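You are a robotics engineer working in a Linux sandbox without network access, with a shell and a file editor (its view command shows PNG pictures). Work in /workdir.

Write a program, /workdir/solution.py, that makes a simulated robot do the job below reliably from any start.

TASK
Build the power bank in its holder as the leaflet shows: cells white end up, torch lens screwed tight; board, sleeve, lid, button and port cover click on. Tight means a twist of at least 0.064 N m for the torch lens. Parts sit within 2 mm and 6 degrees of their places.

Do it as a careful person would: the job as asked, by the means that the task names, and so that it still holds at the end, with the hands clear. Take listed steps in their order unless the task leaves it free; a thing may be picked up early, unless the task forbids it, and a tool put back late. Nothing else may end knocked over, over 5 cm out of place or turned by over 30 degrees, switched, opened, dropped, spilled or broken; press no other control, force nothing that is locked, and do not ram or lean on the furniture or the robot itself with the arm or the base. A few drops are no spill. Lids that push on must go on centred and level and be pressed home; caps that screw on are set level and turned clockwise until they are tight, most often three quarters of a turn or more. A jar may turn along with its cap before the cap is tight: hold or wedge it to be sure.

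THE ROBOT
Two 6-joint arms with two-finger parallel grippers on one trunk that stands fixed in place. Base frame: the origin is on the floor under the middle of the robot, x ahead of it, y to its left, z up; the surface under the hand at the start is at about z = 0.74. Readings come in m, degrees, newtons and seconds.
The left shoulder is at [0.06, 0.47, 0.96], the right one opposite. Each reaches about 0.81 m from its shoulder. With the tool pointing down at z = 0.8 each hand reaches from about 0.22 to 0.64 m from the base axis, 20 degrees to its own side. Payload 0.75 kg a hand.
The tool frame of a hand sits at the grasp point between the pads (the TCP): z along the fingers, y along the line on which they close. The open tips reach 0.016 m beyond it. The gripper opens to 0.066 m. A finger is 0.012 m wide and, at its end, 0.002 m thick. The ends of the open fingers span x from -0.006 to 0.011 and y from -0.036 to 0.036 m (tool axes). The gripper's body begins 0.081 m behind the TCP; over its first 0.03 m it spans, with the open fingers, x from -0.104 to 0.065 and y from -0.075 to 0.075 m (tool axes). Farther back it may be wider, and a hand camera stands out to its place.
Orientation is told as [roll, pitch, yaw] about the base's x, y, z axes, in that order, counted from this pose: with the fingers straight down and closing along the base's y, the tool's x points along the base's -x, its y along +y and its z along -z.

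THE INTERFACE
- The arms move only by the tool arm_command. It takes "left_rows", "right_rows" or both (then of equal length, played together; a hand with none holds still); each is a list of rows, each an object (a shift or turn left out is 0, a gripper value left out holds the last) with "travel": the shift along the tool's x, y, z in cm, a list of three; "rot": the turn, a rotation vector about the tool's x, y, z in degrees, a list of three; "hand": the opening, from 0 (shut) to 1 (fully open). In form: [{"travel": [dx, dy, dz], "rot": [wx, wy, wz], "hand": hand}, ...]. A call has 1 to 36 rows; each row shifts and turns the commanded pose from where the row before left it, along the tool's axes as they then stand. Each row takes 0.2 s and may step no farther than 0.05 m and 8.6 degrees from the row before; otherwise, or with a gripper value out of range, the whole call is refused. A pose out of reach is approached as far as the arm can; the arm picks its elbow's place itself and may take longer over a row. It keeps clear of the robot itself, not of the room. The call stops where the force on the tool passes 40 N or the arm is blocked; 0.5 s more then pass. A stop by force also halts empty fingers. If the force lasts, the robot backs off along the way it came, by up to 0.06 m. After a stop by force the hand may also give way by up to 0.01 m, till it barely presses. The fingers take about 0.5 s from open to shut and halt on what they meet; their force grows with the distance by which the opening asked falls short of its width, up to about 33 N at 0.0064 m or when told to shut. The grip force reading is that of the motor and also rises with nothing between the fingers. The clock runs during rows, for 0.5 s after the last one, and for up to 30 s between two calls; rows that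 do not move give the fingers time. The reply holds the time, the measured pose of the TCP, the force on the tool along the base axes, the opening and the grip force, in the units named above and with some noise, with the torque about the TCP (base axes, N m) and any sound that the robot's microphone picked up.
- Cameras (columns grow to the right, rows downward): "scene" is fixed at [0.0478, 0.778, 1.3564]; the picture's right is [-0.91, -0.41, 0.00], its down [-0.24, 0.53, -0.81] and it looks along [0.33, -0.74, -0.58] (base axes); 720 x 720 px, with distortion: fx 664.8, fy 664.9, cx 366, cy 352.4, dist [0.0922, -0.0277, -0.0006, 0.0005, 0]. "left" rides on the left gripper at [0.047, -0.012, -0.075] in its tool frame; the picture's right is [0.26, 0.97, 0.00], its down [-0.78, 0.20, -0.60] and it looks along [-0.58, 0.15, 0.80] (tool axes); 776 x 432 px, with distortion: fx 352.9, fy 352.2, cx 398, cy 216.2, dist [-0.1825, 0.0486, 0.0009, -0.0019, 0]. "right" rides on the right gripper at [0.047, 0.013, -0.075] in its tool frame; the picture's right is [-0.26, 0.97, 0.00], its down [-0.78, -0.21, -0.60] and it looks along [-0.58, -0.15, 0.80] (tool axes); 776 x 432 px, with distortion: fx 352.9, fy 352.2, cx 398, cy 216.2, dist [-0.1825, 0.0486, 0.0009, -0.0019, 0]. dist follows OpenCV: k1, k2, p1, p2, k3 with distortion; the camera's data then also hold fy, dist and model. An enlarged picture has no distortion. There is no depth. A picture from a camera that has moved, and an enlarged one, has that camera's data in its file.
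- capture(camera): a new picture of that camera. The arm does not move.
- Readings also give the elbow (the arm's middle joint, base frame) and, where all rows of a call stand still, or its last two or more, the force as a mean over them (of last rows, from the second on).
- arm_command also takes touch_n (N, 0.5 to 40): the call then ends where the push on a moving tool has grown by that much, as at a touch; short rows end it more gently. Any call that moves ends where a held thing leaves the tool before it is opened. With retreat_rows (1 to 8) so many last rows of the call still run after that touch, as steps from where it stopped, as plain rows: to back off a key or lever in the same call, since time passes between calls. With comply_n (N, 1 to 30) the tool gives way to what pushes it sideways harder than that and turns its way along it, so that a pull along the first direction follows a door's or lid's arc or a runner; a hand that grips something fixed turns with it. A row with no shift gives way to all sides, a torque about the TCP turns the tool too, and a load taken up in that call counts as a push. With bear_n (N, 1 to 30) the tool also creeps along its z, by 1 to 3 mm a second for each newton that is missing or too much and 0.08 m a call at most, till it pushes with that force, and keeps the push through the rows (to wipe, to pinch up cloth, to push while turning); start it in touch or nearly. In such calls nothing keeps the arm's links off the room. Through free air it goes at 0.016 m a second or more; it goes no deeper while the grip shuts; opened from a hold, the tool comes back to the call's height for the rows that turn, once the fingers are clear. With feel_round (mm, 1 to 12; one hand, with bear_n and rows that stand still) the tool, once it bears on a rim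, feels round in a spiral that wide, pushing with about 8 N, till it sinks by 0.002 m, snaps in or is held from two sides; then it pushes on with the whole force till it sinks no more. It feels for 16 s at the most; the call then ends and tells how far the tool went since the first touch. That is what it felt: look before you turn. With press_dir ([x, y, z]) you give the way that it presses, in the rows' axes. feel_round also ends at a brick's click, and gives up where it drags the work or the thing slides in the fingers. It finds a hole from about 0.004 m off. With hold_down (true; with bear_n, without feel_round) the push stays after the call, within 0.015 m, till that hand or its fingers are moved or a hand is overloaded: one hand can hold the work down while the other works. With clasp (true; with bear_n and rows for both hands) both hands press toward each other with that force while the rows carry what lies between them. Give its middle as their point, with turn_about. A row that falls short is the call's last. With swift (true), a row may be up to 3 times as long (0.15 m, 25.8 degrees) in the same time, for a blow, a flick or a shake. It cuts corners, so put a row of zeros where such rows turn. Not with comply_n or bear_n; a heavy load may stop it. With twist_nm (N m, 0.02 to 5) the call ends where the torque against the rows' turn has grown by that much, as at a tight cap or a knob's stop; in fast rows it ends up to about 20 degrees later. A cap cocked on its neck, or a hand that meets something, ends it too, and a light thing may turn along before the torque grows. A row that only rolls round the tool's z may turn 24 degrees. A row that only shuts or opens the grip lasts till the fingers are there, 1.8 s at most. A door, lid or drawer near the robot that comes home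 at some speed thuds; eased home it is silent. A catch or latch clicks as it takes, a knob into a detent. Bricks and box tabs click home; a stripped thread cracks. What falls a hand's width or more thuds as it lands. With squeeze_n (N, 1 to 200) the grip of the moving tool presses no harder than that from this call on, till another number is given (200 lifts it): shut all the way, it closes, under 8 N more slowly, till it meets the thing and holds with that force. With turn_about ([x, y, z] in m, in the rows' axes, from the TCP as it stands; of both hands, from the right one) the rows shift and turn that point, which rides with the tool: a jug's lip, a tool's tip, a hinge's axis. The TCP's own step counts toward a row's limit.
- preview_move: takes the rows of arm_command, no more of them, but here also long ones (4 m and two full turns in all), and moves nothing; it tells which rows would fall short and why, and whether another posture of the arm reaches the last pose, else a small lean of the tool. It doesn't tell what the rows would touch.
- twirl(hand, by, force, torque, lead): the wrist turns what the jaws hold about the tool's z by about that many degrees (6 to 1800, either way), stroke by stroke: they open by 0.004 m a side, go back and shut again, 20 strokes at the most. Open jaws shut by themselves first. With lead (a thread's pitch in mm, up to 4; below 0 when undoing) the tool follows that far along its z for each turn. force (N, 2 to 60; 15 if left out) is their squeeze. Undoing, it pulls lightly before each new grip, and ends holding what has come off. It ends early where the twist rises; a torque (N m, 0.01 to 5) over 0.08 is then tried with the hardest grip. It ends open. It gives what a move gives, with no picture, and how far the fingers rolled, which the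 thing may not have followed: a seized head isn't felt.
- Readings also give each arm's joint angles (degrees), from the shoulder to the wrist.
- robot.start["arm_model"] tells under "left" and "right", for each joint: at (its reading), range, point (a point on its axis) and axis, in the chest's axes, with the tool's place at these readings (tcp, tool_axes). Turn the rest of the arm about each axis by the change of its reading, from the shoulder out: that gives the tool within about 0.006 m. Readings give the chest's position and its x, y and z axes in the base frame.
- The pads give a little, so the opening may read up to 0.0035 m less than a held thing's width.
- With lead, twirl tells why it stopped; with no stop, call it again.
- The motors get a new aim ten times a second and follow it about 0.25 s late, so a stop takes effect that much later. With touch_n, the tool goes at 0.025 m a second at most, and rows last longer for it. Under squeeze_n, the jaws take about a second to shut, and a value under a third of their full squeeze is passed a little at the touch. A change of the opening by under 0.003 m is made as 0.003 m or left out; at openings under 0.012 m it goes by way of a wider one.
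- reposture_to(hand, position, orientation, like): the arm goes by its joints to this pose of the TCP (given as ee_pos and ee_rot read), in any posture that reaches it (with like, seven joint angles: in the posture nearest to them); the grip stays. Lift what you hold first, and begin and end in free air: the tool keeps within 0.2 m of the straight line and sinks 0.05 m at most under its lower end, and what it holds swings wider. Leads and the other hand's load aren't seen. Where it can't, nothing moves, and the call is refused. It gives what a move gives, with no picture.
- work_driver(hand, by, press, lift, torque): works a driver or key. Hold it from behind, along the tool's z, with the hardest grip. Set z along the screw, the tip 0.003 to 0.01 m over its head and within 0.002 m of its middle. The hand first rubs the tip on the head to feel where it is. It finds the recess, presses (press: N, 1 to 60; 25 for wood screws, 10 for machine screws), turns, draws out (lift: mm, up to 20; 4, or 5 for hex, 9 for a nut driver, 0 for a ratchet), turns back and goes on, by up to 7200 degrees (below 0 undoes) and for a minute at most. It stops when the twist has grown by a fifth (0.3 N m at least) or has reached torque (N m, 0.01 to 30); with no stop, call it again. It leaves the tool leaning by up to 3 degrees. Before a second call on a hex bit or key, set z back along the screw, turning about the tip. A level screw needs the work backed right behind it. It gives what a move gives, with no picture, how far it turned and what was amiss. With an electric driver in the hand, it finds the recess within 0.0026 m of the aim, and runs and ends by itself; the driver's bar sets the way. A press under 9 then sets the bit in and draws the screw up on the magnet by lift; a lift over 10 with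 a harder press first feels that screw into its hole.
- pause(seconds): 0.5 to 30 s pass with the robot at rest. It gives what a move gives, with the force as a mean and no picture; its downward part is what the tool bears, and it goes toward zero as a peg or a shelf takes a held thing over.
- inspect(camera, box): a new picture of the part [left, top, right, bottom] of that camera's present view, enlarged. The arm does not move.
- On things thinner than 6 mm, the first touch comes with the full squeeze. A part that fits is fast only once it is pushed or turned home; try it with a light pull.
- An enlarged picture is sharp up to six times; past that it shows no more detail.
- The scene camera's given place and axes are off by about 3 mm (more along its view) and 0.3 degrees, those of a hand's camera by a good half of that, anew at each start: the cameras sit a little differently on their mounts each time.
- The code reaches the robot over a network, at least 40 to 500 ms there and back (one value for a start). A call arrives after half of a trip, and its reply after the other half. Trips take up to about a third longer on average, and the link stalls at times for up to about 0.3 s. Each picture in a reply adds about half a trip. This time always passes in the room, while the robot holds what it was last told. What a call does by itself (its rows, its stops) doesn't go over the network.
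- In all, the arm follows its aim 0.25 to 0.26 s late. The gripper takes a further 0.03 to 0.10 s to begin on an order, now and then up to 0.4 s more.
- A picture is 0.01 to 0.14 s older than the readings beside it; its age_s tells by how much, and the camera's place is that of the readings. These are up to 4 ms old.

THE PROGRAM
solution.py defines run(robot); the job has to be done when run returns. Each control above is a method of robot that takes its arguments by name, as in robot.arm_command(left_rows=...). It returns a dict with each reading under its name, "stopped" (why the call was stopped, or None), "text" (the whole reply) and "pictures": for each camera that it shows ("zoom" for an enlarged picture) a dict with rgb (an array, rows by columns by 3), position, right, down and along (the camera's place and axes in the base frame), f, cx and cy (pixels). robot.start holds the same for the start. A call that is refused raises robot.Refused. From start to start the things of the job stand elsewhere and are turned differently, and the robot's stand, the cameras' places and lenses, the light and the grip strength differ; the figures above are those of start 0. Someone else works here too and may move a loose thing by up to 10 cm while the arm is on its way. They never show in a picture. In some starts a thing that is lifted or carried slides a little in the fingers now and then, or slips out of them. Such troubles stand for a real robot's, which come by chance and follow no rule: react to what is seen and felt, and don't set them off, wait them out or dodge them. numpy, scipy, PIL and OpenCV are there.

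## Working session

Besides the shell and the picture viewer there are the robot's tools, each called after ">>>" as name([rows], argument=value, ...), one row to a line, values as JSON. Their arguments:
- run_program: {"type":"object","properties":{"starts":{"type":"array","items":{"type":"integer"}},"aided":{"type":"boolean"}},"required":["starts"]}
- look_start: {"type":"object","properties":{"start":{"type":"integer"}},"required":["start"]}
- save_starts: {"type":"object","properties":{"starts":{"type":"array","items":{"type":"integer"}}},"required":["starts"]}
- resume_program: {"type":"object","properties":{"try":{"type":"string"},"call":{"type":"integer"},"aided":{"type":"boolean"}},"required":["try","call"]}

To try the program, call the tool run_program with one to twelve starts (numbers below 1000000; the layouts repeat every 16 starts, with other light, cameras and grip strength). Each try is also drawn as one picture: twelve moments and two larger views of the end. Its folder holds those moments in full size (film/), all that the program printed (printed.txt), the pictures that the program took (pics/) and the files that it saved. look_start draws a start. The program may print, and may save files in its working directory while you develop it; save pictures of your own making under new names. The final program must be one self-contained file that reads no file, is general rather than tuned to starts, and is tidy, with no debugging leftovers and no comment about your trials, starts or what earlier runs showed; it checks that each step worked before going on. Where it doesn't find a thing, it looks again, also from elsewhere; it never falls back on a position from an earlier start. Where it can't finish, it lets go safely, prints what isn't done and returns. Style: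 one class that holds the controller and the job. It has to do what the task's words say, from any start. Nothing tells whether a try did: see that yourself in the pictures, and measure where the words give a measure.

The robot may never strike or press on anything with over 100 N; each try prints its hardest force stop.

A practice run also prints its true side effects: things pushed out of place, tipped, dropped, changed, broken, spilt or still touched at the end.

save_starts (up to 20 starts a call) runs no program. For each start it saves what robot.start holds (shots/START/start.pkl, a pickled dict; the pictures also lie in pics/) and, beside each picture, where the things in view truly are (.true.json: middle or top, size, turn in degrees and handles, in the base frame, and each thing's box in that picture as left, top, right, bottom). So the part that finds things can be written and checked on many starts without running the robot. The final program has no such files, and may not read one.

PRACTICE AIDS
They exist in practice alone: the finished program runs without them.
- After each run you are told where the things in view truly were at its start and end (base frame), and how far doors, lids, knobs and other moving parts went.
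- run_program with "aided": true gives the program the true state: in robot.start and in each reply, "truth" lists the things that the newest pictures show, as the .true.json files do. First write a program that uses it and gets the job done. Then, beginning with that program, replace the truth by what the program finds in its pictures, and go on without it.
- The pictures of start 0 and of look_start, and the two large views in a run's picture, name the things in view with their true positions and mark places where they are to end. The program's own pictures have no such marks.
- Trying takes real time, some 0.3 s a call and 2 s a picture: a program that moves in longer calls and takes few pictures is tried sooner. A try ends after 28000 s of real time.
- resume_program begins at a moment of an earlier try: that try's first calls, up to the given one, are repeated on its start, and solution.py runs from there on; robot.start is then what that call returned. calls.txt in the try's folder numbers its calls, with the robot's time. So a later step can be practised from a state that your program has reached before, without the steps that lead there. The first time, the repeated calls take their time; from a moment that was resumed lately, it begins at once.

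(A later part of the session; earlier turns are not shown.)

```bash
cd /workdir; cat src/a_geom.py src/b_shapes.py dev/shapes2.py src/d_parts.py
```

```text
"""Builds the power bank in its holder, steering both arms by what their cameras see."""
from functools import cache
from types import SimpleNamespace as Record

import cv2
import numpy as np

MM = 0.001
DEG = np.pi / 180
HANDS = ("left", "right")
DOWN = np.diag([-1.0, 1.0, -1.0])
UP = np.array([0.0, 0.0, 1.0])


# ---------------------------------------------------------------- poses

def rotation(vector):
    return cv2.Rodrigues(np.asarray(vector, float))[0]


def rotation_vector(R):
    half = 0.5 * np.array([R[2, 1] - R[1, 2], R[0, 2] - R[2, 0], R[1, 0] - R[0, 1]])
    sine, cosine = np.linalg.norm(half), (np.trace(R) - 1) / 2
    if sine < 1e-6:
        return half if cosine > 0 else cv2.Rodrigues(np.ascontiguousarray(R))[0].ravel()
    return half * np.arctan2(sine, cosine) / sine


def rot_x(a):
    c, s = np.cos(a), np.sin(a)
    return np.array([[1, 0, 0], [0, c, -s], [0, s, c]])


def rot_y(a):
    c, s = np.cos(a), np.sin(a)
    return np.array([[c, 0, s], [0, 1, 0], [-s, 0, c]])


def rot_z(a):
    c, s = np.cos(a), np.sin(a)
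    return np.array([[c, -s, 0], [s, c, 0], [0, 0, 1]])


def pose(R=None, p=(0, 0, 0)):
    T = np.eye(4)
    if R is not None:
        T[:3, :3] = R
    T[:3, 3] = p
    return T


def flat_pose(x, y, z, yaw=0.0):
    return pose(rot_z(yaw), (x, y, z))


def inverse(T):
    return pose(T[:3, :3].T, -T[:3, :3].T @ T[:3, 3])


def apply(T, points):
    return np.asarray(points) @ T[:3, :3].T + T[:3, 3]


def shifted(T, by):
    return pose(T[:3, :3], T[:3, 3] + by)


def nudged(T, twist):
    """T shifted by twist[:3] and turned about its own origin by twist[3:], both in the outer axes."""
    return pose(rotation(twist[3:]) @ T[:3, :3], T[:3, 3] + twist[:3])


def difference(A, B):
    """The twist that nudges B to A."""
    return np.r_[A[:3, 3] - B[:3, 3], rotation_vector(A[:3, :3] @ B[:3, :3].T)]


def lever(origin, point):
    """Turns a twist about one point into the same motion told about another."""
    L = np.eye(6)
    L[:3, 3:] = -skew(point - origin)
    return L


def turned_axes(T):
    """Turns a twist in T's axes into one in the outer axes."""
    return np.kron(np.eye(2), T[:3, :3])


def spread_of(shift, turn):
    """The covariance of a twist from its standard deviations in mm and degrees."""
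    return np.diag(np.r_[np.broadcast_to(shift, 3) * MM, np.broadcast_to(turn, 3) * DEG] ** 2)


def yaw_of(T):
    return np.arctan2(T[1, 0], T[0, 0])


def tilt_of(T):
    return np.arccos(np.clip(T[2, 2], -1, 1))


def wrap(angle, period=2 * np.pi):
    return (angle + period / 2) % period - period / 2


def unit(v):
    v = np.asarray(v, float)
    return v / np.maximum(np.linalg.norm(v, axis=-1, keepdims=True), 1e-12)


def skew(v):
    return np.array([[0, -v[2], v[1]], [v[2], 0, -v[0]], [-v[1], v[0], 0]])


def orthonormal(R):
    u, _, vt = np.linalg.svd(R)
    return u @ vt


def between(A, B, step, turn):
    """Poses on the straight way from A to B, A left out."""
    d = difference(B, A)
    n = int(max(1, np.ceil(np.linalg.norm(d[:3]) / step), np.ceil(np.linalg.norm(d[3:]) / turn)))
    return [nudged(A, d * k / n) for k in range(1, n + 1)]


# ---------------------------------------------------------------- kinematics

UPPER_ARM = np.array([0.05955, 0.0, 0.30])
FOREARM = 0.30
WRIST = 0.19974
LONGEST = 0.603
JOINT_LOW = np.array([-175, -104, 2, -175, -105, -175]) * DEG
JOINT_HIGH = np.array([175, 70, 178, 175, 126, 175]) * DEG


def forward(shoulder, q):
    """The tool's pose, and the axis of each joint with a point on it."""
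    R1 = rot_z(q[0])
    R2 = R1 @ rot_y(q[1])
    R3 = R2 @ rot_y(q[2])
    R4 = R3 @ rot_z(q[3])
    R5 = R4 @ rot_y(q[4])
    elbow = shoulder + R2 @ UPPER_ARM
    wrist = elbow + FOREARM * R3[:, 2]
    axes = np.array([UP, R1[:, 1], R1[:, 1], R3[:, 2], R4[:, 1], R5[:, 2]])
    points = np.array([shoulder, shoulder, elbow, wrist, wrist, wrist])
    return pose(R5 @ rot_z(q[5]), wrist + WRIST * R5[:, 2]), axes, points


def jacobian(shoulder, q, at=None):
    """How a point that rides with the tool (the TCP if none is given) shifts and turns with each joint."""
    T, axes, points = forward(shoulder, q)
    return np.vstack([np.cross(axes, (T[:3, 3] if at is None else at) - points).T, axes.T])


def spare_reach(shoulder, wrist):
    """How much farther out the wrist could go at its height before the elbow is straight or the shoulder at its stop."""
    w = wrist - shoulder
    out, _, up = rot_y(JOINT_HIGH[1] - 0.7 * DEG) @ UPPER_ARM
    straight = np.sqrt(np.maximum(LONGEST ** 2 - w[..., 2] ** 2, 0.01))
    stopped = out + np.sqrt(np.maximum(FOREARM ** 2 - np.minimum(w[..., 2] - up, 0) ** 2, 0))
    return np.minimum(straight, stopped) - np.hypot(w[..., 0], w[..., 1])


def wrist_of(T):
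    return T[..., :3, 3] - WRIST * T[..., :3, 2]


def drawn_in(shoulder, T, spare=0.0):
    """T shifted level toward the shoulder till so much reach is to spare."""
    return shifted(T, unit((wrist_of(T) - shoulder) * (1, 1, 0)) * min(spare_reach(shoulder, wrist_of(T)) - spare, 0))


def joints_for(shoulder, T):
    """The elbow-up joint angles for a tool pose; for one out of reach, those of the stretched arm."""
    w = wrist_of(T) - shoulder
    upper, offset = np.linalg.norm(UPPER_ARM), np.arctan2(UPPER_ARM[0], UPPER_ARM[2])
    bend = np.arccos(np.clip((w @ w - upper ** 2 - FOREARM ** 2) / (2 * upper * FOREARM), -1, 1))
    lean = np.arctan2(np.hypot(w[0], w[1]), w[2]) - np.arctan2(FOREARM * np.sin(bend), upper + FOREARM * np.cos(bend))
    waist = np.arctan2(w[1], w[0])
    R = (rot_z(waist) @ rot_y(lean + bend)).T @ T[:3, :3]
    return np.array([waist, lean - offset, bend + offset, np.arctan2(R[1, 2], R[0, 2]),
                     np.arccos(np.clip(R[2, 2], -1, 1)), np.arctan2(R[2, 1], -R[2, 0])])


def read_pose(reply, hand):
    roll, pitch, yaw = np.array(reply[hand + "_ee_rot"]) * DEG
    return pose(rot_z(yaw) @ rot_y(pitch) @ rot_x(roll) @ DOWN, reply[hand + "_ee_pos"])


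def camera_pose(picture):
    return pose(orthonormal(np.array([picture["right"], picture["down"], picture["along"]], float).T), picture["position"])


# ---------------------------------------------------------------- shapes
# A shape is a list of pieces, in mm, with its origin under its middle and x along its length.
# An edge carries a tint: weights of log R, G, B that give more on its inner side than on its outer.

BRIGHT, DARK = (0.33, 0.34, 0.33), (-0.33, -0.34, -0.33)
RED, UNRED = (1, -1, 0), (-1, 1, 0)
BLUE, UNBLUE = (-1, 0, 1), (1, 0, -1)
GREEN, YELLOW, PALE = (-1, 1, 0), (0.5, 0.5, -1), (0, 0, 1)


def oblong(length, width, corner=0.0, at=(0, 0), step=2.0):
    """Points and outward normals along the straight sides of a rectangle."""
    points, normals = [], []
    for normal, offset, span in (((1, 0), length, width), ((-1, 0), length, width),
                                 ((0, 1), width, length), ((0, -1), width, length)):
        half = span / 2 - corner - 0.8
        along = np.linspace(-half, half, max(2, int(round(span / step - 0.1))))
        points.append(np.array(normal) * offset / 2 + np.outer(along, normal[::-1]) + at)
        normals.append(np.tile(normal, (len(along), 1)))
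    return np.vstack(points), np.vstack(normals).astype(float)


def circles(diameter, places=((0, 0),), count=20, gap=0.0):
    """Points and outward normals round circles, leaving out what lies within gap of their x axis."""
    angle = (np.arange(count) + 0.5) * 2 * np.pi / count
    normals = np.c_[np.cos(angle), np.sin(angle)]
    normals = normals[np.abs(normals[:, 1]) >= gap]
    return np.vstack([normals * diameter / 2 + p for p in places]), np.tile(normals, (len(places), 1))


def raised(xy, z):
    return np.c_[xy, np.full(len(xy), float(z))]


def top_edge(loop, z, outline, crease=None):
    """The edge of a top face: outline where the side face is hidden, crease where it shows."""
    side = raised(loop[1], 0)
    return Record(kind="edge", point=raised(loop[0], z) * MM, out=side, face=np.tile(UP, (len(side), 1)),
                  other=side, tints=(outline, crease))


def hole_edge(loop, z, near, far):
    """The edge of an opening in a top face: near where its wall is hidden, far where the wall shows."""
    edge = top_edge(loop, z, near, far)
    edge.other = -edge.out
    return edge


def marking(loop, z, tint):
    return top_edge(loop, z, tint, tint)


def foot_edge(loop, z, tint):
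    side = raised(loop[1], 0)
    down = np.tile(-UP, (len(side), 1))
    return Record(kind="edge", point=raised(loop[0], z) * MM, out=down, face=side, other=down, tints=(tint, None))


def flanks(diameter, low, high, tint, places=((0, 0),), step=2.0):
    """The outline of upright cylinders, which depends on the view."""
    heights = np.linspace(low, high, max(2, int(round((high - low) / step - 0.1))))
    return Record(kind="flank", axis=np.array([(x, y, z) for x, y in places for z in heights]) * MM,
                  radius=diameter / 2 * MM, tints=(tint, None))


def corners(length, width, corner=0.0):
    return [(sx * (length / 2 - corner), sy * (width / 2 - corner)) for sx, sy in ((1, 1), (-1, 1), (-1, -1), (1, -1))]


def prism(normals, offsets, low, high, at):
    normals = np.vstack([raised(normals, 0), UP, -UP])
    return Record(kind="solid", normals=normals, offsets=(np.r_[offsets, high, -low] + normals[:, :2] @ at) * MM)


def block(length, width, low, high, corner=0.0, at=(0, 0)):
    angle = np.arange(8) * np.pi / 4
    normals = np.c_[np.cos(angle), np.sin(angle)]
    return prism(normals, np.abs(normals) @ (length / 2 - corner, width / 2 - corner) + corner, low, high, at)


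def walls(length, width, low, high, thick, corner=0.0):
    return ([block(length - corner, thick, low, high, at=(0, side * (width - thick) / 2)) for side in (1, -1)]
            + [block(thick, width - corner, low, high, at=(side * (length - thick) / 2, 0)) for side in (1, -1)])


def drum(diameter, low, high, at=(0, 0)):
    angle = np.arange(16) * np.pi / 8
    return prism(np.c_[np.cos(angle), np.sin(angle)], np.full(16, 0.49 * diameter), low, high, at)


def hole_places(pitch=21.0):
    return [(i * pitch, j * pitch) for j in (0.5, -0.5) for i in range(-2, 3)]


DIM=dict(sx=144.,sy=74.,sd=5.7,sz=6.85,hz=6.2,tl=110.9,tw=47.8,tz=17.45,til=108.,tiw=45.,tfz=8.5,
 dl=107.,dw=44.,dh=24.,dd=18.9,cd=17.8,ch=64.6,cw=14.5,ct=17.7,cb=7.,bl=106.1,bw=43.1,bh=1.3,bp=11.9,bz=1.85,
 rl=99.9,rw=37.9,rh=1.6,rd=5.,rdz=1.75,rcl=23.3,rcw=11.4,rcz=9.8,rpx=34.,rpd=5.7,rpz=9.8,
 sl=106.8,sw=43.9,sh=11.3,shd=12.8,shz=9.3,srl=105.8,srw=43.4,
 vl=114.1,vw=51.3,vh=82.,vil=110.9,viw=47.8,vc=3.,
 ll=114.3,lw=51.4,lh=16.,lbx=-38.,lbd=18.2,lbz=22.,lyd=5.9,lyz=22.1,lhx=-12.,lhd=13.6,lpx=35.,lpl=24.7,lpw=16.7,lsz=4.,
 ol=96.,ow=38.,oh=5.7,obx=-38.,obd=14.,obz=10.,oyd=4.8,oyz=11.3,ocl=18.,ocw=12.,ocz=10.,ocx=7.,oux=35.,oul=6.,ouw=13.,ouz=14.,
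 al=184.4,aw=76.2,ah=17.,ad=19.,
 nd=27.1,nh=12.,ng=20.3,kl=28.05,kw=20.2,kh=8.3,kt=3.1,ud=12.8,uh=9.)
def shapes(D):
    D=Record(**D); S={}; H=hole_places()
    screws=corners(D.sx,D.sy)
    S['holder']=[top_edge(circles(D.sd,screws,12),D.sz,BLUE),foot_edge(circles(D.sd,screws,12),D.hz,BLUE),
        top_edge(oblong(D.tl,D.tw,2),D.tz,DARK),hole_edge(oblong(D.til,D.tiw,1),D.tz,None,DARK),
        *walls(D.tl,D.tw,5,D.tz,1.5),block(91,68,0,8),block(132,40,0,8)]
    S['deep']=[top_edge(oblong(D.dl,D.dw),D.dh,RED,BRIGHT),foot_edge(oblong(D.dl,D.dw),0,RED),marking(circles(D.dd,H),D.dh,DARK),
        flanks(0.1,2,22,RED,corners(D.dl,D.dw)),block(D.dl,D.dw,0,D.dh)]
    S['cell']=[flanks(D.cd,3,62,GREEN),foot_edge(circles(D.cd),0.5,GREEN),marking(circles(D.cw),D.ch,(1,0,0)),top_edge(circles(D.ct),D.ch-0.3,GREEN),drum(D.cd,0,D.ch)]
    S['blue']=[top_edge(oblong(D.bl,D.bw),D.bh,BLUE),foot_edge(oblong(D.bl,D.bw),0,BLUE),marking(circles(D.bp,H,gap=0.55),D.bz,(1,0,0)),block(D.bl,D.bw,0,D.bh)]
    posts=[(D.rpx,0),(-D.rpx,0)]
    S['red']=[top_edge(oblong(D.rl,D.rw),D.rh,RED),foot_edge(oblong(D.rl,D.rw),0,RED),marking(circles(D.rd,H,10),D.rdz,UNRED),
        top_edge(oblong(D.rcl,D.rcw),D.rcz,(-1,0,0)),foot_edge(oblong(D.rcl,D.rcw),D.rh,(-1,0,0)),top_edge(circles(D.rpd,posts,12),D.rpz,UNRED),
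        block(D.rl,D.rw,0,D.rh),block(D.rcl,D.rcw,0,D.rcz)]+[drum(D.rpd,0,D.rpz,p) for p in posts]
    S['shallow']=[marking(circles(D.shd,H),D.shz,DARK),foot_edge(oblong(D.sl,D.sw),0,BLUE),top_edge(oblong(D.srl,D.srw,2),D.sh,BLUE),
        block(D.sl,D.sw,0,D.shz),*walls(D.srl,D.srw,0,D.sh,2.2)]
    S['sleeve']=[top_edge(oblong(D.vl,D.vw,3),D.vh,BLUE,PALE),marking(oblong(D.vil,D.viw,2),D.vh,(0,0,-1)),foot_edge(oblong(D.vl,D.vw,3),0,BLUE),
        flanks(2*D.vc,3,79,BLUE,corners(D.vl,D.vw,D.vc)),*walls(D.vl,D.vw,0,D.vh,1.6,D.vc)]
    S['lid']=[top_edge(oblong(D.ll,D.lw,3),D.lh,DARK,BRIGHT),foot_edge(oblong(D.ll,D.lw,3),D.lsz,DARK),
        top_edge(circles(D.lbd,[(D.lbx,0)],24),D.lbz,BRIGHT),marking(circles(D.lyd,[(D.lbx,0)],16),D.lyz,YELLOW),
        top_edge(circles(D.lhd,[(D.lhx,0)]),D.lh,DARK),top_edge(oblong(D.lpl,D.lpw,at=(D.lpx,0)),D.lh,DARK),
        block(D.ll,D.lw,D.lsz,D.lh,3),drum(D.lbd,0,D.lbz,(D.lbx,0))]
    S['board']=[top_edge(oblong(D.ol,D.ow,2),D.oh,GREEN),foot_edge(oblong(D.ol,D.ow,2),D.oh-1.6,GREEN),top_edge(circles(D.obd,[(D.obx,0)]),D.obz,RED),
        marking(circles(D.oyd,[(D.obx,0)],14),D.oyz,YELLOW),top_edge(oblong(D.ocl,D.ocw,at=(D.ocx,0)),D.ocz,RED),foot_edge(oblong(D.ocl,D.ocw,at=(D.ocx,0)),D.oh,RED),
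        block(D.ol,D.ow,D.oh-1.6,D.oh,2),block(D.ocl,D.ocw,5,D.ocz,at=(D.ocx,0)),drum(D.obd,5,D.obz,(D.obx,0)),block(6,6,5,10,at=(-12,0)),
        *[p for x in(D.oux-7,D.oux+7) for p in(block(D.oul,D.ouw,5,D.ouz,at=(x,0)),top_edge(oblong(D.oul,D.ouw,at=(x,0)),D.ouz,RED))]]
    S['rack']=[top_edge(oblong(D.al,D.aw,step=4),D.ah,BLUE,BRIGHT),foot_edge(oblong(D.al,D.aw,step=4),0,BLUE),
        marking(circles(D.ad,[(36*i,19*j) for i in range(-2,3) for j in(1,-1)],10),D.ah,DARK),block(D.al,D.aw,0,D.ah)]
    S['lens']=[marking(circles(D.ng,count=32),D.nh,BRIGHT),top_edge(circles(D.nd,count=40),D.nh,BLUE,BLUE),drum(D.nd,0,D.nh)]
    S['cover']=[top_edge(oblong(D.kl,D.kw,1,step=1),D.kh,BLUE),foot_edge(oblong(D.kl,D.kw,1,step=1),D.kh-D.kt,BLUE),block(D.kl,D.kw,D.kh-D.kt,D.kh,1)]
    S['button']=[top_edge(circles(D.ud,count=32),D.uh-0.5,RED),foot_edge(circles(D.ud,count=32),0,RED),flanks(D.ud,1,8,RED,step=1),drum(D.ud,0,D.uh)]
    return S
SHAPES=shapes(DIM)


# ---------------------------------------------------------------- the parts

def grip_site(width, tip, low, top, slides=(0,), at=(0, 0), turn=0.0, cost=0.0, room=9, precise=True):
    """Where a part can be held, in mm and degrees.

    tip is the fingertips' height, low the lowest that a leaning tip may come, top that of the faces held, slides are shifts
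    along them, room is how much wider the fingers open, and a site that isn't precise serves only to fetch the part.
    """
    return Record(width=width * MM, tip=tip * MM, low=low * MM, top=top * MM, slides=np.array(slides) * MM,
                  at=np.array(at) * MM, turn=turn * DEG, cost=cost, room=room * MM, precise=precise)


ROUND = 24
LONG = (0, -15, 15, -30, 30, -42, 42)
KINDS = {
    "holder": Record(size=(160, 91, 17.5), turns=2, sites=[]),
    "rack": Record(size=(184, 76, 17), turns=2, sites=[]),
    "blue": Record(size=(106, 43, 2), turns=2, sites=[grip_site(43, -0.8, -4, 1.3, LONG)]),
    "deep": Record(size=(107, 44, 24), turns=2, sites=[grip_site(44, 14, 10, 24, LONG)]),
    "cell": Record(size=(18, 18, 65), turns=ROUND, sites=[grip_site(18, 55, 46, 65)]),
    "shallow": Record(size=(107, 44, 11), turns=2, sites=[grip_site(44, 4, 1.5, 11, LONG)]),
    "red": Record(size=(100, 38, 10), turns=2, sites=[
        grip_site(11.5, 4.5, 3, 10, (0, -5, 5)), grip_site(23.5, 4.5, 3, 10, turn=90, cost=0.5)]),
    "board": Record(size=(96, 38, 14), turns=1, sites=[
        grip_site(38, 2.5, 1.2, 5.7, LONG), grip_site(20, 8, 6.8, 14, at=(35, 0), turn=90, cost=5, room=7, precise=False),
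        *[grip_site(14, 7, 6.3, 10, at=(-38, 0), turn=turn, cost=7, precise=False) for turn in (30, 60, 90, 120, 150)]]),
    "sleeve": Record(size=(114, 51, 82), turns=2, sites=[
        grip_site(51.3, 70, 61, 82, LONG), grip_site(1.6, 70, 61, 82, (0, -10, 10), (56.2, 0), 90, 6, 14, False)]),
    "lid": Record(size=(114, 51, 22), turns=1, sites=[grip_site(51.3, 9, 6, 16, LONG)]),
    "lens": Record(size=(27, 27, 12), turns=ROUND, sites=[grip_site(27, 4.5, 2, 12)]),
    "button": Record(size=(13, 13, 9), turns=ROUND, sites=[grip_site(12.8, 4.5, 3.5, 9)]),
    "cover": Record(size=(28, 20, 8), turns=2, sites=[grip_site(20.2, 4.5, 4, 8.3), grip_site(28, 4.5, 4, 8.3, turn=90, cost=0.3)]),
}
LEANS = np.arange(-48, 49, 8) * DEG
FINGER_FACE = np.array([(x * (TIP_HALF_WIDTH + 0.29 * back), 0, -back) for x in np.linspace(-1, 1, 21) for back in np.arange(0, 0.02, 0.0005)])


@cache
def grips_of(kind):
    """The ways to hold a part: the tool's pose in the part's axes, the middle and width of what is held, and a cost."""
    grips = []
    for site in KINDS[kind].sites:
        for side in (0, np.pi) if KINDS[kind].turns == 1 or site.at.any() else (0,):
            for lean in LEANS:
                R = rot_z(site.turn + side) @ DOWN @ rot_y(lean)
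                face = FINGER_FACE @ R.T + max(site.tip, site.low + TIP_HALF_WIDTH * abs(np.sin(lean))) * UP
                touching = face[face[:, 2] < site.top].mean(0)
                for slide in site.slides:
                    middle = np.r_[site.at + slide * rot_z(site.turn)[:2, 0], touching[2]]
                    tip = middle - touching + face[:, 2].min() * UP + TIP_HALF_WIDTH * abs(np.sin(lean)) * UP
                    grips.append(Record(pose=pose(R, tip - R @ TIP_MIDDLE), width=site.width, opening=site.width + site.room,
                                        lean=lean, middle=middle, precise=site.precise,
                                        cost=site.cost + (abs(lean - 5 * DEG) / (24 * DEG)) ** 2 + (slide / 0.025) ** 2))
    return grips


@cache
def holds_of(kind):
    """The tool's poses for each grip, by the part's symmetries."""
    return np.array([[turn @ grip.pose for turn in symmetries(kind)] for grip in grips_of(kind)])


def symmetries(kind):
    return [flat_pose(0, 0, 0, 2 * np.pi * k / KINDS[kind].turns) for k in range(KINDS[kind].turns)]


def hull_points(kind):
    length, width, height = KINDS[kind].size
    if KINDS[kind].turns == ROUND:
        ring = circles(width, count=8)[0]
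    else:
        ring = oblong(length, width, -0.8, step=13)[0]
    return np.vstack([raised(ring, z) for z in np.linspace(0, height, 2 + int(height // 25))]) * MM


def fixtures_round(holder):
    """The leaflet that leans behind the holder and the wall behind that, as solids."""
    facing = flat_pose(*holder[:3, 3], wrap(yaw_of(holder) + np.pi / 2, np.pi))
    leaflet = Record(kind="solid", normals=np.array([rot_y(30 * DEG) @ (-1, 0, 0), (0, 1, 0), (0, -1, 0), UP]),
                     offsets=np.array([-0.114 * np.cos(30 * DEG), 0.218, 0.218, 0.27]))
    wall = Record(kind="solid", normals=np.array([[-1.0, 0, 0]]), offsets=np.array([-0.31]))
    return placed_solids(Record(shape=[leaflet, wall], pose=facing))


def recipe(slack, rims=(), hover=0.0, leave=0.0, force=0, button=None):
    """How a part is set in its place, by heights above that place in mm.

    slack is how well it has to be lined up (mm level, mm up, degrees of tilt and of turn), rims are where it has to find
    an opening, hover is where it is lined up if there are none, leave is where it is let go, and force clicks it home.
    """
    return Record(slack=slack, rims=[rim * MM for rim in rims], hover=hover * MM, leave=leave * MM, force=force,
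                  button=None if button is None else np.array(button) * MM)


RECIPES = {
    "table": recipe((3, 2, 1.5, 4), hover=4, leave=-2),
    "blue": recipe((0.35, 1, 0.8, 0.25), hover=13, leave=13),
    "deep": recipe((0.35, 1, 0.6, 0.25), rims=[7]),
    "cell": recipe((0.5, 1.2, 1, 10), rims=[23.5], leave=12),
    "shallow": recipe((0.45, 1, 0.6, 0.3), rims=[7.5], leave=-2),
    "red": recipe((0.5, 1, 0.8, 0.5), hover=4, leave=-1.5),
    "board": recipe((0.35, 1, 0.8, 0.5), hover=6, leave=0, force=28, button=(4, 0, 10)),
    "sleeve": recipe((0.6, 1.2, 0.6, 0.4), rims=[69, 25], leave=2, force=28),
    "lid": recipe((0.35, 1, 0.6, 0.25), hover=6, leave=0, force=28, button=(5, 0, 16)),
    "lens": recipe((0.4, 1, 1, 10), hover=8, leave=0),
    "cover": recipe((0.35, 1, 1, 1), hover=7, leave=3, force=28, button=(0, 0, 8.3)),
    "button": recipe((0.35, 1, 1, 10), hover=6, leave=2.5, force=28, button=(0, 0, 9)),
}

# The leaflet's steps: each part, what it is set on, and where on that (mm).
STEPS = ([("blue", "holder", (0, 0, 9)), ("deep", "holder", (0, 0, 10.6))]
         + [("cell", "deep", (x, y, 0.5)) for x, y in sorted(hole_places(), key=lambda p: (-p[1], -p[0]))]
         + [("shallow", "deep", (0, 0, 57)), ("red", "shallow", (0, 0, 9.3)), ("board", "red", (0, 0, 5.7)),
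            ("sleeve", "holder", (0, 0, 9.5)), ("lid", "sleeve", (0, 0, 78)),
            ("lens", "lid", (-38, 0, 18)), ("cover", "lid", (35, 0, 10.8)), ("button", "lid", (-12, 0, 12))])
```

```bash
cd /workdir; cat src/c_vision.py src/e_find.py dev/harness.py
```

```text
# ---------------------------------------------------------------- fitting shapes to pictures

EDGE_NOISE, EDGE_BLOAT = 0.7, 0.25


def make_view(picture, screens):
    """A picture with the solids (camera axes) that block its sight."""
    rgb = np.ascontiguousarray(picture["rgb"], np.uint8)
    return Record(rgb=rgb, f=np.array([picture["f"], picture.get("fy", picture["f"])]),
                  centre=np.array([picture["cx"], picture["cy"]]), dist=np.array(picture.get("dist", np.zeros(5)), float),
                  size=np.array(rgb.shape[1::-1]), pose=None, screens=screens, tones=None)


def to_pixels(view, local):
    """Pixels of points in the camera's axes; those outside the lens's field land far outside the picture."""
    xy = local[..., :2] / np.maximum(local[..., 2:], 1e-4)
    x, y = xy[..., 0], xy[..., 1]
    k1, k2, p1, p2, k3 = view.dist
    r = np.minimum(x * x + y * y, 3.0)
    gain = 1 + r * (k1 + r * (k2 + r * k3))
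    bent = np.stack([x * gain + 2 * p1 * x * y + p2 * (r + 2 * x * x), y * gain + p1 * (r + 2 * y * y) + 2 * p2 * x * y], -1)
    return np.clip(bent * view.f + view.centre, -9999, 9999)


def to_rays(view, pixels):
    """The directions of pixels in the camera's axes."""
    rays = np.concatenate([(pixels - view.centre) / view.f, np.ones(pixels.shape[:-1] + (1,))], -1)
    for _ in range(12):
        rays[..., :2] += (pixels - to_pixels(view, rays)) / view.f
    return unit(rays)


def project(view, points):
    return to_pixels(view, apply(inverse(view.pose), points))


def in_picture(view, pixels, border=2):
    return ((pixels >= border) & (pixels <= view.size - 1 - border)).all(-1)


def sample(image, pixels):
    flat = pixels.reshape(-1, 2).astype(np.float32)
    columns = 512
    grid = np.zeros((-(-len(flat) // columns) * columns or columns, 2), np.float32)
    grid[:len(flat)] = flat
    out = cv2.remap(image, grid.reshape(-1, columns, 2), None, cv2.INTER_LINEAR, borderMode=cv2.BORDER_REPLICATE)
    return out.reshape(len(grid), -1)[:len(flat)].reshape(pixels.shape[:-1] + image.shape[2:])


def placed_solids(body, grow=0.0):
    R, p = body.pose[:3, :3], body.pose[:3, 3]
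    return [(s.normals @ R.T, s.offsets + grow + s.normals @ R.T @ p) for s in body.shape if s.kind == "solid"]


def clearance(points, solids):
    """About how far the nearest point stays from the solids; below 0 where one is inside."""
    return min([(points @ normals.T - offsets).max(1).min() for normals, offsets in solids], default=1.0)


def blocked(points, eye, solids):
    """Whether the line from each point to the eye passes through one of the convex solids."""
    hidden = np.zeros(len(points), bool)
    for normals, offsets in solids:
        start, end = points @ normals.T - offsets, normals @ eye - offsets
        near = ~((start > 0) & (end > 0)).any(1) & ~hidden
        if near.any():
            start = start[near]
            with np.errstate(divide="ignore", invalid="ignore"):
                t = start / (start - end)
            hidden[near] = np.where(start > 0, t, 0).max(1) < np.where(end > 0, t, 1).min(1)
    return hidden


def out_of_sight(view, points, solids):
    return blocked(points, view.pose[:3, 3], solids) | blocked(apply(inverse(view.pose), points), np.zeros(3), view.screens)


def outline(view, body, others=()):
    """The points of a body's edges that the other solids leave in view, with their pixels, outward directions and tints."""
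    eye = apply(inverse(body.pose), view.pose[:3, 3])
    found = []
    for number, piece in enumerate(body.shape):
        if piece.kind == "edge":
            sight = unit(eye - piece.point)
            facing, other = (sight * piece.face).sum(1) > 0.08, (sight * piece.other).sum(1) > 0
            for crease, tint in enumerate(piece.tints):
                rows = np.flatnonzero(facing & (other == bool(crease)))
                if tint is not None and len(rows):
                    found.append((piece.point[rows], piece.out[rows], np.cross(piece.face[rows], piece.out[rows]), tint, number, rows))
        elif piece.kind == "flank":
            toward = raised((eye - piece.axis)[:, :2], 0)
            cosine = np.minimum(piece.radius / np.linalg.norm(toward, axis=1, keepdims=True), 1)
            for sign in (1, -1):
                out = unit(toward) * cosine + sign * np.cross(UP, unit(toward)) * np.sqrt(1 - cosine ** 2)
                rows = np.flatnonzero(cosine[:, 0] < 0.8)
                if len(rows):
                    found.append(((piece.axis + piece.radius * out)[rows], out[rows], np.tile(UP, (len(rows), 1)), piece.tints[0], number, rows))
    if not found:
        return None
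    local, out, along = (np.vstack([f[k] for f in found]) for k in range(3))
    tint = np.vstack([np.tile(f[3], (len(f[0]), 1)) for f in found]).astype(np.float32)
    piece = np.concatenate([np.full(len(f[0]), f[4]) for f in found])
    row = np.concatenate([f[5] for f in found])
    points = apply(body.pose, local)
    pixels = project(view, points)
    keep = ~blocked(points, view.pose[:3, 3], placed_solids(body, -0.2 * MM))
    whole = keep.sum()
    keep &= in_picture(view, pixels, 4)
    keep[keep] = ~out_of_sight(view, points[keep], others)
    if not keep.any():
        return None
    local, out, along, pixels = local[keep], out[keep], along[keep], pixels[keep]
    tangent = unit(project(view, apply(body.pose, local + 1e-5 * along)) - pixels)
    normal = np.c_[-tangent[:, 1], tangent[:, 0]]
    normal *= np.sign((normal * (project(view, apply(body.pose, local + 1e-5 * out)) - pixels)).sum(1))[:, None]
    return Record(local=local, pixels=pixels, normal=normal, tint=tint[keep], piece=piece[keep], row=row[keep], out=out, whole=whole)


def find_edges(view, edges, reach):
    """How far along its normal each edge truly lies, in pixels, and how sure that is (0 to 1)."""
    steps = np.arange(-np.ceil(reach) - 2, np.ceil(reach) + 2.1, 0.5)
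    tangent = np.c_[-edges.normal[:, 1], edges.normal[:, 0]]
    line = edges.pixels[:, None] + steps[:, None] * edges.normal[:, None]
    profile = sum(sample(view.rgb, line + k * tangent[:, None]).astype(np.float32) for k in (-1, 0, 1)) / 3
    level = (np.log(profile + 12) * edges.tint[:, None]).sum(-1)
    drop = level[:, :-4] - level[:, 4:]
    peak = (drop[:, 1:-1] >= drop[:, :-2]) & (drop[:, 1:-1] > drop[:, 2:])
    merit = np.where(peak, np.sqrt(np.clip(drop[:, 1:-1], 0, 0.6)), 0) * np.exp(-0.5 * (steps[3:-3] / (0.7 * reach)) ** 2)
    rows = np.arange(len(profile))
    best = merit.argmax(1) + 1
    change = profile[:, :-4] - profile[:, 4:]
    slope = (change * change[rows, best][:, None]).sum(-1)
    around = np.clip(best[:, None] + np.arange(-1, 2), 1, slope.shape[1] - 2)
    top = around[rows, slope[rows[:, None], around].argmax(1)]
    a, b, c = (slope[rows, top + k] for k in (-1, 0, 1))
    offset = steps[top + 2] + 0.5 * np.clip(0.5 * (c - a) / np.maximum(2 * b - a - c, 1e-6), -1, 1)
    return offset, np.clip((drop[rows, best] - 0.03) / 0.07, 0, 1) * (merit.max(1) > 0)


def edge_motion(view, points, normal):
    """How each edge moves along its normal, in pixels, as its point shifts along the outer axes."""
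    pixels = project(view, points)
    return np.stack([((project(view, points + 1e-6 * e) - pixels) * normal).sum(1) * 1e6 for e in np.eye(3)], 1)


def fit(view, body, others, expected, spread, reaches=(5, 3, 2)):
    """Moves a body from where it stands till its edges lie on those in the picture.

    Gives its pose and covariance, how many edge points are in sight and the share of them that was found.
    """
    body = Record(shape=body.shape, pose=body.pose)
    firmness = np.linalg.inv(spread)
    for reach in reaches:
        edges = outline(view, body, others)
        if edges is None:
            return Record(pose=expected, spread=spread, count=0, whole=1, share=0.0)
        offset, sure = find_edges(view, edges, reach)
        goal = (edges.pixels * edges.normal).sum(1) + offset
        groups = (edges.piece[:, None] == np.unique(edges.piece)).astype(float)
        bloat = np.zeros(groups.shape[1])
        for scale in (0.6 * reach, 0.4 * reach, 0.3 * reach):
            points = apply(body.pose, edges.local)
            miss = goal - (project(view, points) * edges.normal).sum(1)
            motion = edge_motion(view, points, edges.normal)
            J = np.c_[motion, np.cross(points - body.pose[:3, 3], motion)]
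            for _ in range(2):
                left = miss - groups @ bloat
                weight = sure / (1 + (left / scale) ** 2) ** 2 / EDGE_NOISE ** 2
                hold = weight @ groups + 1 / EDGE_BLOAT ** 2
                bloat = (weight * miss) @ groups / hold
            shared = (J * weight[:, None]).T @ groups
            H = (J * weight[:, None]).T @ J - (shared / hold) @ shared.T + firmness
            pull = J.T @ (weight * miss) - shared @ bloat + firmness @ difference(expected, body.pose)
            body.pose = nudged(body.pose, np.linalg.solve(H, pull))
    return Record(pose=body.pose, spread=np.linalg.inv(H), count=len(left), whole=edges.whole,
                  share=((sure > 0.3) & (np.abs(left) < 1.0)).mean())


def shift_scores(view, edges, radius):
    """How well the edges lie on the picture's for each shift of up to radius pixels."""
    pixels = np.round(edges.pixels).astype(int)
    low, high = np.maximum(pixels.min(0) - radius - 5, 0), pixels.max(0) + radius + 6
    logs = np.log(view.rgb[low[1]:high[1], low[0]:high[0]] + np.float32(12))
    score = np.zeros((2 * radius + 1, 2 * radius + 1), np.float32)
    for tint in np.unique(edges.tint, axis=0):
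        level = cv2.GaussianBlur(cv2.transform(logs, tint[None]), (0, 0), 0.8)
        dx, dy = cv2.Sobel(level, cv2.CV_32F, 1, 0) / 8, cv2.Sobel(level, cv2.CV_32F, 0, 1) / 8
        soft = np.sqrt(dx ** 2 + dy ** 2 + 0.04 ** 2)
        slope = cv2.copyMakeBorder(cv2.GaussianBlur(cv2.merge([dx / soft, dy / soft]), (0, 0), 1.5), *[radius] * 4, cv2.BORDER_CONSTANT, value=0)
        rows = (edges.tint == tint).all(1)
        for (u, v), normal in zip(pixels[rows] - low, edges.normal[rows].astype(np.float32)):
            score -= slope[v:v + 2 * radius + 1, u:u + 2 * radius + 1] @ normal
    return score / (len(pixels) + 5)


def rough_fit(view, body, others, spread):
    """The pose, within the given spread, at which the body's edges lie about on those in the picture."""
    turn = np.sqrt(spread[5, 5])
    steps = int(2.2 * turn / (4 * DEG))
    best = (-np.inf, body.pose)
    for angle in np.arange(-steps, steps + 1) * 4 * DEG:
        guess = Record(shape=body.shape, pose=nudged(body.pose, spread[5] / spread[5, 5] * angle))
        edges = outline(view, guess, others)
        if edges is None:
            continue
        rest = spread - np.outer(spread[5], spread[5]) / (spread[5, 5] + (2 * DEG) ** 2)
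        middle = apply(guess.pose, edges.local.mean(0))
        J = edge_motion(view, np.array([middle, middle]), np.eye(2)) @ lever(guess.pose[:3, 3], middle)[:3]
        scatter = J @ rest @ J.T + np.eye(2)
        radius = int(min(3.5 * np.sqrt(np.linalg.eigvalsh(scatter)[1]), 90))
        if radius < 6 and not steps:
            break
        shifts = np.stack(np.meshgrid(*[np.arange(-radius, radius + 1.0)] * 2), -1)
        surprise = (shifts @ np.linalg.inv(scatter) * shifts).sum(-1) + (angle / turn) ** 2
        score = shift_scores(view, edges, radius) * np.exp(-0.02 * surprise)
        if score.max() > best[0]:
            shift = shifts.reshape(-1, 2)[score.argmax()]
            best = (score.max(), nudged(guess.pose, rest @ J.T @ np.linalg.solve(scatter, shift)))
    return best[1]


# ---------------------------------------------------------------- the gripper

TIP = 0.016
TIP_MIDDLE = np.array([0.0025, 0.0, TIP])
TIP_HALF_WIDTH = 0.0055
FULL_OPENING = 0.066


def finger_solids(opening, grow=1.5 * MM):
    """Each finger as two convex solids in the tool's axes."""
    solids = []
    for sign in (1, -1):
        for planes in (
                [((0, 0, 1), (0, 0, TIP)), ((0, 0, -1), (0, 0, -0.081)),
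                 ((0, -1, -0.07), (0, -1.2 * MM, TIP)), ((0, 1, 0.45), (0, 0.8 * MM, TIP)), ((0, 1, 0), (0, 0.026, 0)),
                 ((1, 0, 0.30), (0.008, 0, TIP)), ((-1, 0, 0.30), (-0.003, 0, TIP))],
                [((0, 0, 1), (0, 0, -0.038)), ((0, 0, -1), (0, 0, -0.081)), ((0, -1, 0), (0, 0.003, 0)),
                 ((0, 1, 0), (0, 0.026, 0)), ((1, 0, 0), (0.032, 0, 0)), ((1, 0, 0.9), (0.024, 0, -0.038)),
                 ((-1, 0, 0), (-0.030, 0, 0))]):
            normals = unit([n for n, _ in planes]) * (1, sign, 1)
            points = (np.array([p for _, p in planes]) + (0, opening / 2, 0)) * (1, sign, 1)
            solids.append((normals, (normals * points).sum(1) + grow))
    return solids


def finger_screens(opening, mount):
    return [(n @ mount[:3, :3], d - n @ mount[:3, 3]) for n, d in finger_solids(opening)]



def finger_points(opening):
    points = []
    for back in (0, 0.004, 0.009, 0.015, 0.023, 0.032, 0.043, 0.055, 0.07, 0.085):
        half, thick = min(TIP_HALF_WIDTH + 0.29 * back + 0.008 * (back > 0.06), 0.031), min(0.002 + 0.42 * back, 0.026)
        points += [(TIP_MIDDLE[0] + x * half, side * (opening / 2 + y), TIP - back)
                   for x in (-1, 0, 1) for y in (0, thick) for side in (1, -1)]
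    return np.array(points)


def grid_points(xs, ys, zs):
    return np.stack(np.meshgrid(xs, ys, zs), -1).reshape(-1, 3) * MM


BODY_POINTS = np.vstack([
    grid_points((-25, 0, 25), np.linspace(-76, 76, 11), (-81, -112)),
    grid_points((36, 52, 68), (-30, -15, 0, 15, 30), (-70, -88, -106)),
    grid_points((-50, -68, -86, -104), (-24, -8, 8, 24), (-102,)),
    grid_points((-115,), (-24, -8, 8, 24), (-125, -150, -175)),
    grid_points((-45, 45), (-40, 0, 40), (-130, -165, -200, -240))])


# ---------------------------------------------------------------- finding things by colour

TABLE = 0.74
PLAN_STEP = 0.002
PLAN = np.stack(np.meshgrid(np.arange(0.12, 0.86, PLAN_STEP), np.arange(-0.64, 0.64, PLAN_STEP), indexing="ij"), -1)

# Log brightness, red over green and green over blue, against the table's wood, with their tolerances.
COLOURS = {
    "wood": ((-0.1, 0.0, 0.0), (0.3, 0.055, 0.075)),
    "blue": ((-0.3, -0.53, -0.78), (0.35, 0.12, 0.14)),
    "red": ((-0.3, 0.73, -0.25), (0.4, 0.2, 0.16)),
    "orange": ((-0.4, 0.36, 0.35), (0.7, 0.14, 0.22)),
    "green": ((-0.5, -0.82, -0.08), (0.45, 0.2, 0.12)),
    "white": ((0.55, -0.24, -0.35), (0.2, 0.08, 0.08)),
    "pale": ((0.25, -0.23, -0.31), (0.25, 0.07, 0.08)),
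    "grey": ((0.0, -0.28, -0.45), (0.25, 0.07, 0.09)),
    "navy": ((-1.1, -0.42, -0.65), (0.5, 0.17, 0.17)),
    "black": ((-1.1, -0.25, -0.41), (0.4, 0.1, 0.11)),
}


def wood_colour(views):
    """The log colour of the table, which fills most of the upper part of these pictures."""
    level = np.log(np.vstack([view.rgb[:140:3, ::3].reshape(-1, 3) for view in views]) + 8.0)
    wood = np.log([158, 125, 84])
    for width in (0.2, 0.1, 0.06):
        hue = np.diff(level - wood, axis=1)
        near = (np.abs(hue) < width).all(1) & (np.abs((level - wood).mean(1)) < 0.6)
        if near.any():
            wood = np.median(level[near], axis=0)
    return wood


def colour_match(view, colour):
    """For each pixel that the fingers leave free, how well it has the colour (0 to 1)."""
    if view.tones is None:
        coarse = np.stack(np.meshgrid(np.arange(2, view.size[0], 4.0), np.arange(2, view.size[1], 4.0)), -1)
        hidden = blocked(to_rays(view, coarse).reshape(-1, 3), np.zeros(3), view.screens).reshape(coarse.shape[:2])
        level = np.log(cv2.GaussianBlur(view.rgb.astype(np.float32), (0, 0), 0.7) + 8) - view.wood
        tones = np.dstack([level.mean(-1), -np.diff(level, axis=-1)])
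        tones[cv2.resize(hidden.astype(np.uint8), tuple(map(int, view.size))) > 0] = 2
        view.tones = np.clip(np.round(tones * 64) + 128, 0, 255).astype(np.uint8)
    centre, tolerance = COLOURS[colour]
    table = ((((np.arange(256)[:, None] - 128) / 64 - centre) / tolerance) ** 2).astype(np.float32)
    distance = cv2.transform(cv2.LUT(view.tones, table[None]), np.ones((1, 3), np.float32))
    return 1 / (1 + (distance / 5) ** 2)


def from_above(view, colour, height):
    """The colour's match over the plan of the table, for what lies at a height above it."""
    coarse = PLAN[1::5, 1::5] + PLAN_STEP
    pixels = project(view, np.dstack([coarse, np.full(coarse.shape[:2], TABLE + height)])).astype(np.float32)
    pixels = cv2.resize(pixels, (5 * pixels.shape[1], 5 * pixels.shape[0]))[:PLAN.shape[0], :PLAN.shape[1]]
    return cv2.remap(colour_match(view, colour), pixels, None, cv2.INTER_LINEAR, borderMode=cv2.BORDER_CONSTANT, borderValue=0)


def stencil(length, width, yaw, sign):
    """Weights over the plan's grid that count for an oblong (a disc where both sizes are equal) and against its surroundings."""
    radius = int(np.hypot(length + 12, width + 12) * MM / PLAN_STEP / 2) + 1
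    steps = np.arange(-radius, radius + 1) * PLAN_STEP / MM
    xy = np.stack(np.meshgrid(steps, steps, indexing="ij"), -1) @ rot_z(yaw)[:2, :2]
    outside = np.linalg.norm(xy, axis=-1) - length / 2 if length == width else (np.abs(xy) - (length / 2, width / 2)).max(-1)

    def within(distance):
        return np.clip(0.5 - distance * MM / PLAN_STEP, 0, 1)

    body = within(outside) - sign.hollow * within(outside + 4)
    against = [within(outside - 6) - within(outside)]
    if sign.dots:
        against.append(within(np.linalg.norm(xy[:, :, None] - hole_places(), axis=-1).min(-1) - sign.dots / 2))
        body -= against[-1]
    return (body / body.sum() - sum(0.6 * part / part.sum() for part in against)).astype(np.float32)


def patches(view, sign, most):
    """The places and turns at which a picture best shows a sign."""
    layers = [from_above(view, colour, height * MM) for colour, height, _, _ in sign.patches]
    rows, columns = np.nonzero(layers[0] > 0.5)
    if len(rows) < 5:
        return []
    box = np.s_[max(rows.min() - 40, 0):rows.max() + 40, max(columns.min() - 40, 0):columns.max() + 40]
    yaws = [0.0] if all(length == width for _, _, length, width in sign.patches) else np.arange(0, np.pi, 10 * DEG)
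    scores = np.array([np.mean([cv2.filter2D(layer[box], -1, stencil(length, width, yaw, sign), borderType=cv2.BORDER_CONSTANT)
                                for layer, (_, _, length, width) in zip(layers, sign.patches)], axis=0) for yaw in yaws])
    best, found = scores.max(0), []
    while len(found) < most and best.max() > 0.25:
        at = np.unravel_index(best.argmax(), best.shape)
        found.append(Record(score=best[at], place=PLAN[box][at], yaw=yaws[scores[(slice(None),) + at].argmax()]))
        best[np.linalg.norm(PLAN[box] - found[-1].place, axis=-1) < 0.75 * sign.patches[0][3] * MM] = 0
    return found


def sign(*patches, foot=0.0, rise=1.5, tilt=1.0, hollow=False, dots=0, posture=None):
    """How a thing shows from above: (colour, height, length, width) of its patches, and how it may stand, in mm and degrees."""
    return Record(patches=patches, hollow=hollow, dots=dots, posture=pose(None, (0, 0, foot * MM)) if posture is None else posture,
                  spread=spread_of((30, 30, rise), (tilt, tilt, 8)))


SIGNS = {
    "deep": [sign(("orange", 24, 107, 44), ("orange", 0, 107, 44))],
    "blue": [sign(("blue", 12, 106, 43), foot=11, rise=5)],
    "red": [sign(("red", 12, 100, 38), foot=11, rise=5)],
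    "holder": [sign(("black", 14, 111, 48), rise=0.1, tilt=0.1)],
    "shallow": [sign(("white", 10, 107, 44), dots=10)],
    "rack": [sign(("pale", 17, 184, 76), rise=0.3, tilt=0.3)],
    "sleeve": [sign(("navy", 79, 114, 51), ("navy", 4, 114, 51), hollow=True)],
    "lid": [sign(("black", 13, 114, 51))],
    "board": [sign(("green", 9, 96, 38), foot=3, rise=4, tilt=3)],
    "cell": [sign(("white", 67, 14, 14), ("green", 45, 18, 18), ("green", 28, 18, 18), foot=2, rise=2.5, tilt=0.7)],
    "lens": [sign(("white", 12, 22, 22))],
    "button": [sign(("red", 7, 13, 13))],
    "cover": [sign(("grey", 8, 28, 20))],
}

import pickle,time,os,json,traceback
np.set_printoptions(suppress=True,precision=2,linewidth=200)
U6=np.r_[[1000]*3,[1/DEG]*3]
LOG=[None]
def say(*a):
    if LOG[0] is None: LOG[0]=open('log.txt','w')
    LOG[0].write(' '.join(map(str,a))+'\n'); LOG[0].flush()
_print=print
def print(*a): say('PRINT',*a); _print(*a)
def fmt(v): return '['+' '.join('%.1f'%x for x in v)+']'
def fp(T): return fmt(np.r_[T[:3,3]*1000,rotation_vector(T[:3,:3]@rot_z(-yaw_of(T)))[:2]/DEG,yaw_of(T)/DEG])
class Proxy:
    def __init__(s,robot,n=0): s.r=robot; s.start=robot.start; s.n=n; s.Refused=robot.Refused; s.tape=open('tape.pkl','wb'); s.keep('start',{},robot.start)
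    def keep(s,name,kw,r):
        r=dict(r); r['pictures']={k:{a:b for a,b in p.items() if a!='rgb'} for k,p in r.get('pictures',{}).items()}
        pickle.dump((s.n,name,kw,r),s.tape); s.tape.flush()
    def __getattr__(s,name):
        def call(**kw):
            r=getattr(s.r,name)(**kw); s.n+=1; s.keep(name,kw,r)
            extra=[l for l in r.get('text','').split('\n') if l and not l.startswith(('left_','right_','chest','t:','left joints','right joints','stops so far'))]
            if extra and name not in('capture','inspect'): say('   !',s.n,extra)
            return r
        return call
def cpu(): return time.process_time()
class Traced(Builder):
    VERBOSE=False
    def t(s): return '%d %.0fs'%(s.robot.n,s.reply['t'])
    def look(s,arm,*a,**k):
        v=super().look(arm,*a,**k)
        if s.things: say(s.t(),'look',arm.name[0],' '.join('%s%s:%d/%.2f/%.0f'%(t.kind,'' if t.seen.good else '?',t.seen.count,t.seen.share,t.seen.surprise) for t in s.things if t.seen and (t is arm.held or t is s.cur or t.seen.count>25 and (not t.seen.good or t.seen.surprise>15))),'hand'+fmt(difference(inverse(arm.held.in_hand),arm.held.in_hand0)*U6) if arm.held else '')
        s.snap(arm,v); return v
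    cur=None
    def snap(s,arm,v):
        with open('views.pkl','ab') as f: pickle.dump((s.robot.n,arm.name,v.pose,s.reply[arm.name+'_width'],nudged(arm.mount,arm.error[MOUNT]),[(t.kind,t.pose,t.seen and t.seen.good,t is arm.held) for t in s.things]),f)
    def attach(s,arm,part,*a):
        super().attach(arm,part,*a); part.in_hand0=inverse(part.in_hand); say(s.t(),'attach',part.kind,'width %.1f'%(s.reply[arm.name+'_width']*1000),s.reply[arm.name+'_gripper_force'])
    def steer(s,arm,goal,slack,point=TIP_MIDDLE,**k):
        s.watch=(goal,point); n=s.robot.n; r=super().steer(arm,goal,slack,point,**k); s.watch=None; say(s.t(),'steer',s.robot.n-n,fmt(s.miss(arm,goal,point)*U6)); return r
    watch=None; carry=None
    def send(s,arm,*a,**k):
        r=super().send(arm,*a,**k)
        if s.watch is None and s.carry is not None and arm is s.carry.arm:
            if arm.held:
                D=inverse(s.goal(s.carry.task))@arm.held.pose
                if D[2,3]<max(*s.carry.task.rims,s.carry.task.hover,0)+0.002 and np.hypot(*D[:2,3])<0.01: say('    f',s.robot.n,fp(D),'F',fmt(s.reply[arm.name+'_ft_force']),'M',np.array(s.reply[arm.name+'_torque']))
        return r
    def plan(s,part,task):
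        c0=cpu(); s.cur=part; c=s.carry=super().plan(part,task)
        say(s.t(),'PLAN',part.kind,fp(part.pose),c.arm.name,'direct' if c.task is task else 'relay '+fp(c.task.offset),'cost %.1f lean %.0f at'%(c.cost,c.grip.lean/DEG),fmt(c.grip.middle*1000),'cpu %.1f'%(cpu()-c0)); return c
    def release(s,carry):
        part=carry.arm.held; super().release(carry); say(s.t(),'REL',part.kind,fp(inverse(s.goal(carry.task))@part.pose),'sd',fmt(np.sqrt(np.diag(part.seen.spread))*U6))
    def finish(s,part,carry):
        super().finish(part,carry)
        if carry.task.force: say(s.t(),'FIN',part.kind,carry.clicked,fp(inverse(s.goal(carry.task))@part.pose))
    def survey(s,*a,**k):
        super().survey(*a,**k); say(s.t(),'SURVEY',' '.join('%s%s'%(t.kind,(t.pose[:2,3]*1000).round().astype(int)) for t in s.things),'MISSING',[k for k in SIGNS if s.missing(k)])
    def install(s,kind,*a):
        s.checkpoint(kind); super().install(kind,*a)
    def checkpoint(s,name):
        d={k:v for k,v in s.__dict__.items() if k not in('robot','reply')}
        pickle.dump((s.robot.n,d,{k:v for k,v in s.reply.items() if k!='pictures'}),open('ck_%s.pkl'%name,'wb'))
    @classmethod
    def resume(cls,robot,path):
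        n,d,reply=pickle.load(open(path,'rb')); s=cls.__new__(cls); s.__dict__.update(d); s.robot=Proxy(robot,n); s.reply=reply
        for t in s.things: t.shape=SHAPES[t.kind]
        return s
    def report(s):
        for a in s.arms: say(a.name,'err',fmt(a.error[JOINTS]/DEG),fmt(a.error[BASE]*U6),fmt(a.error[DRIFT]*U6),fmt(a.error[MOUNT]*U6))
def run(robot):
    s=Traced(Proxy(robot))
    try: s.build()
    except Exception: say(traceback.format_exc()); _print('FAILED at',s.t())
    s.checkpoint('end'); s.report()
```

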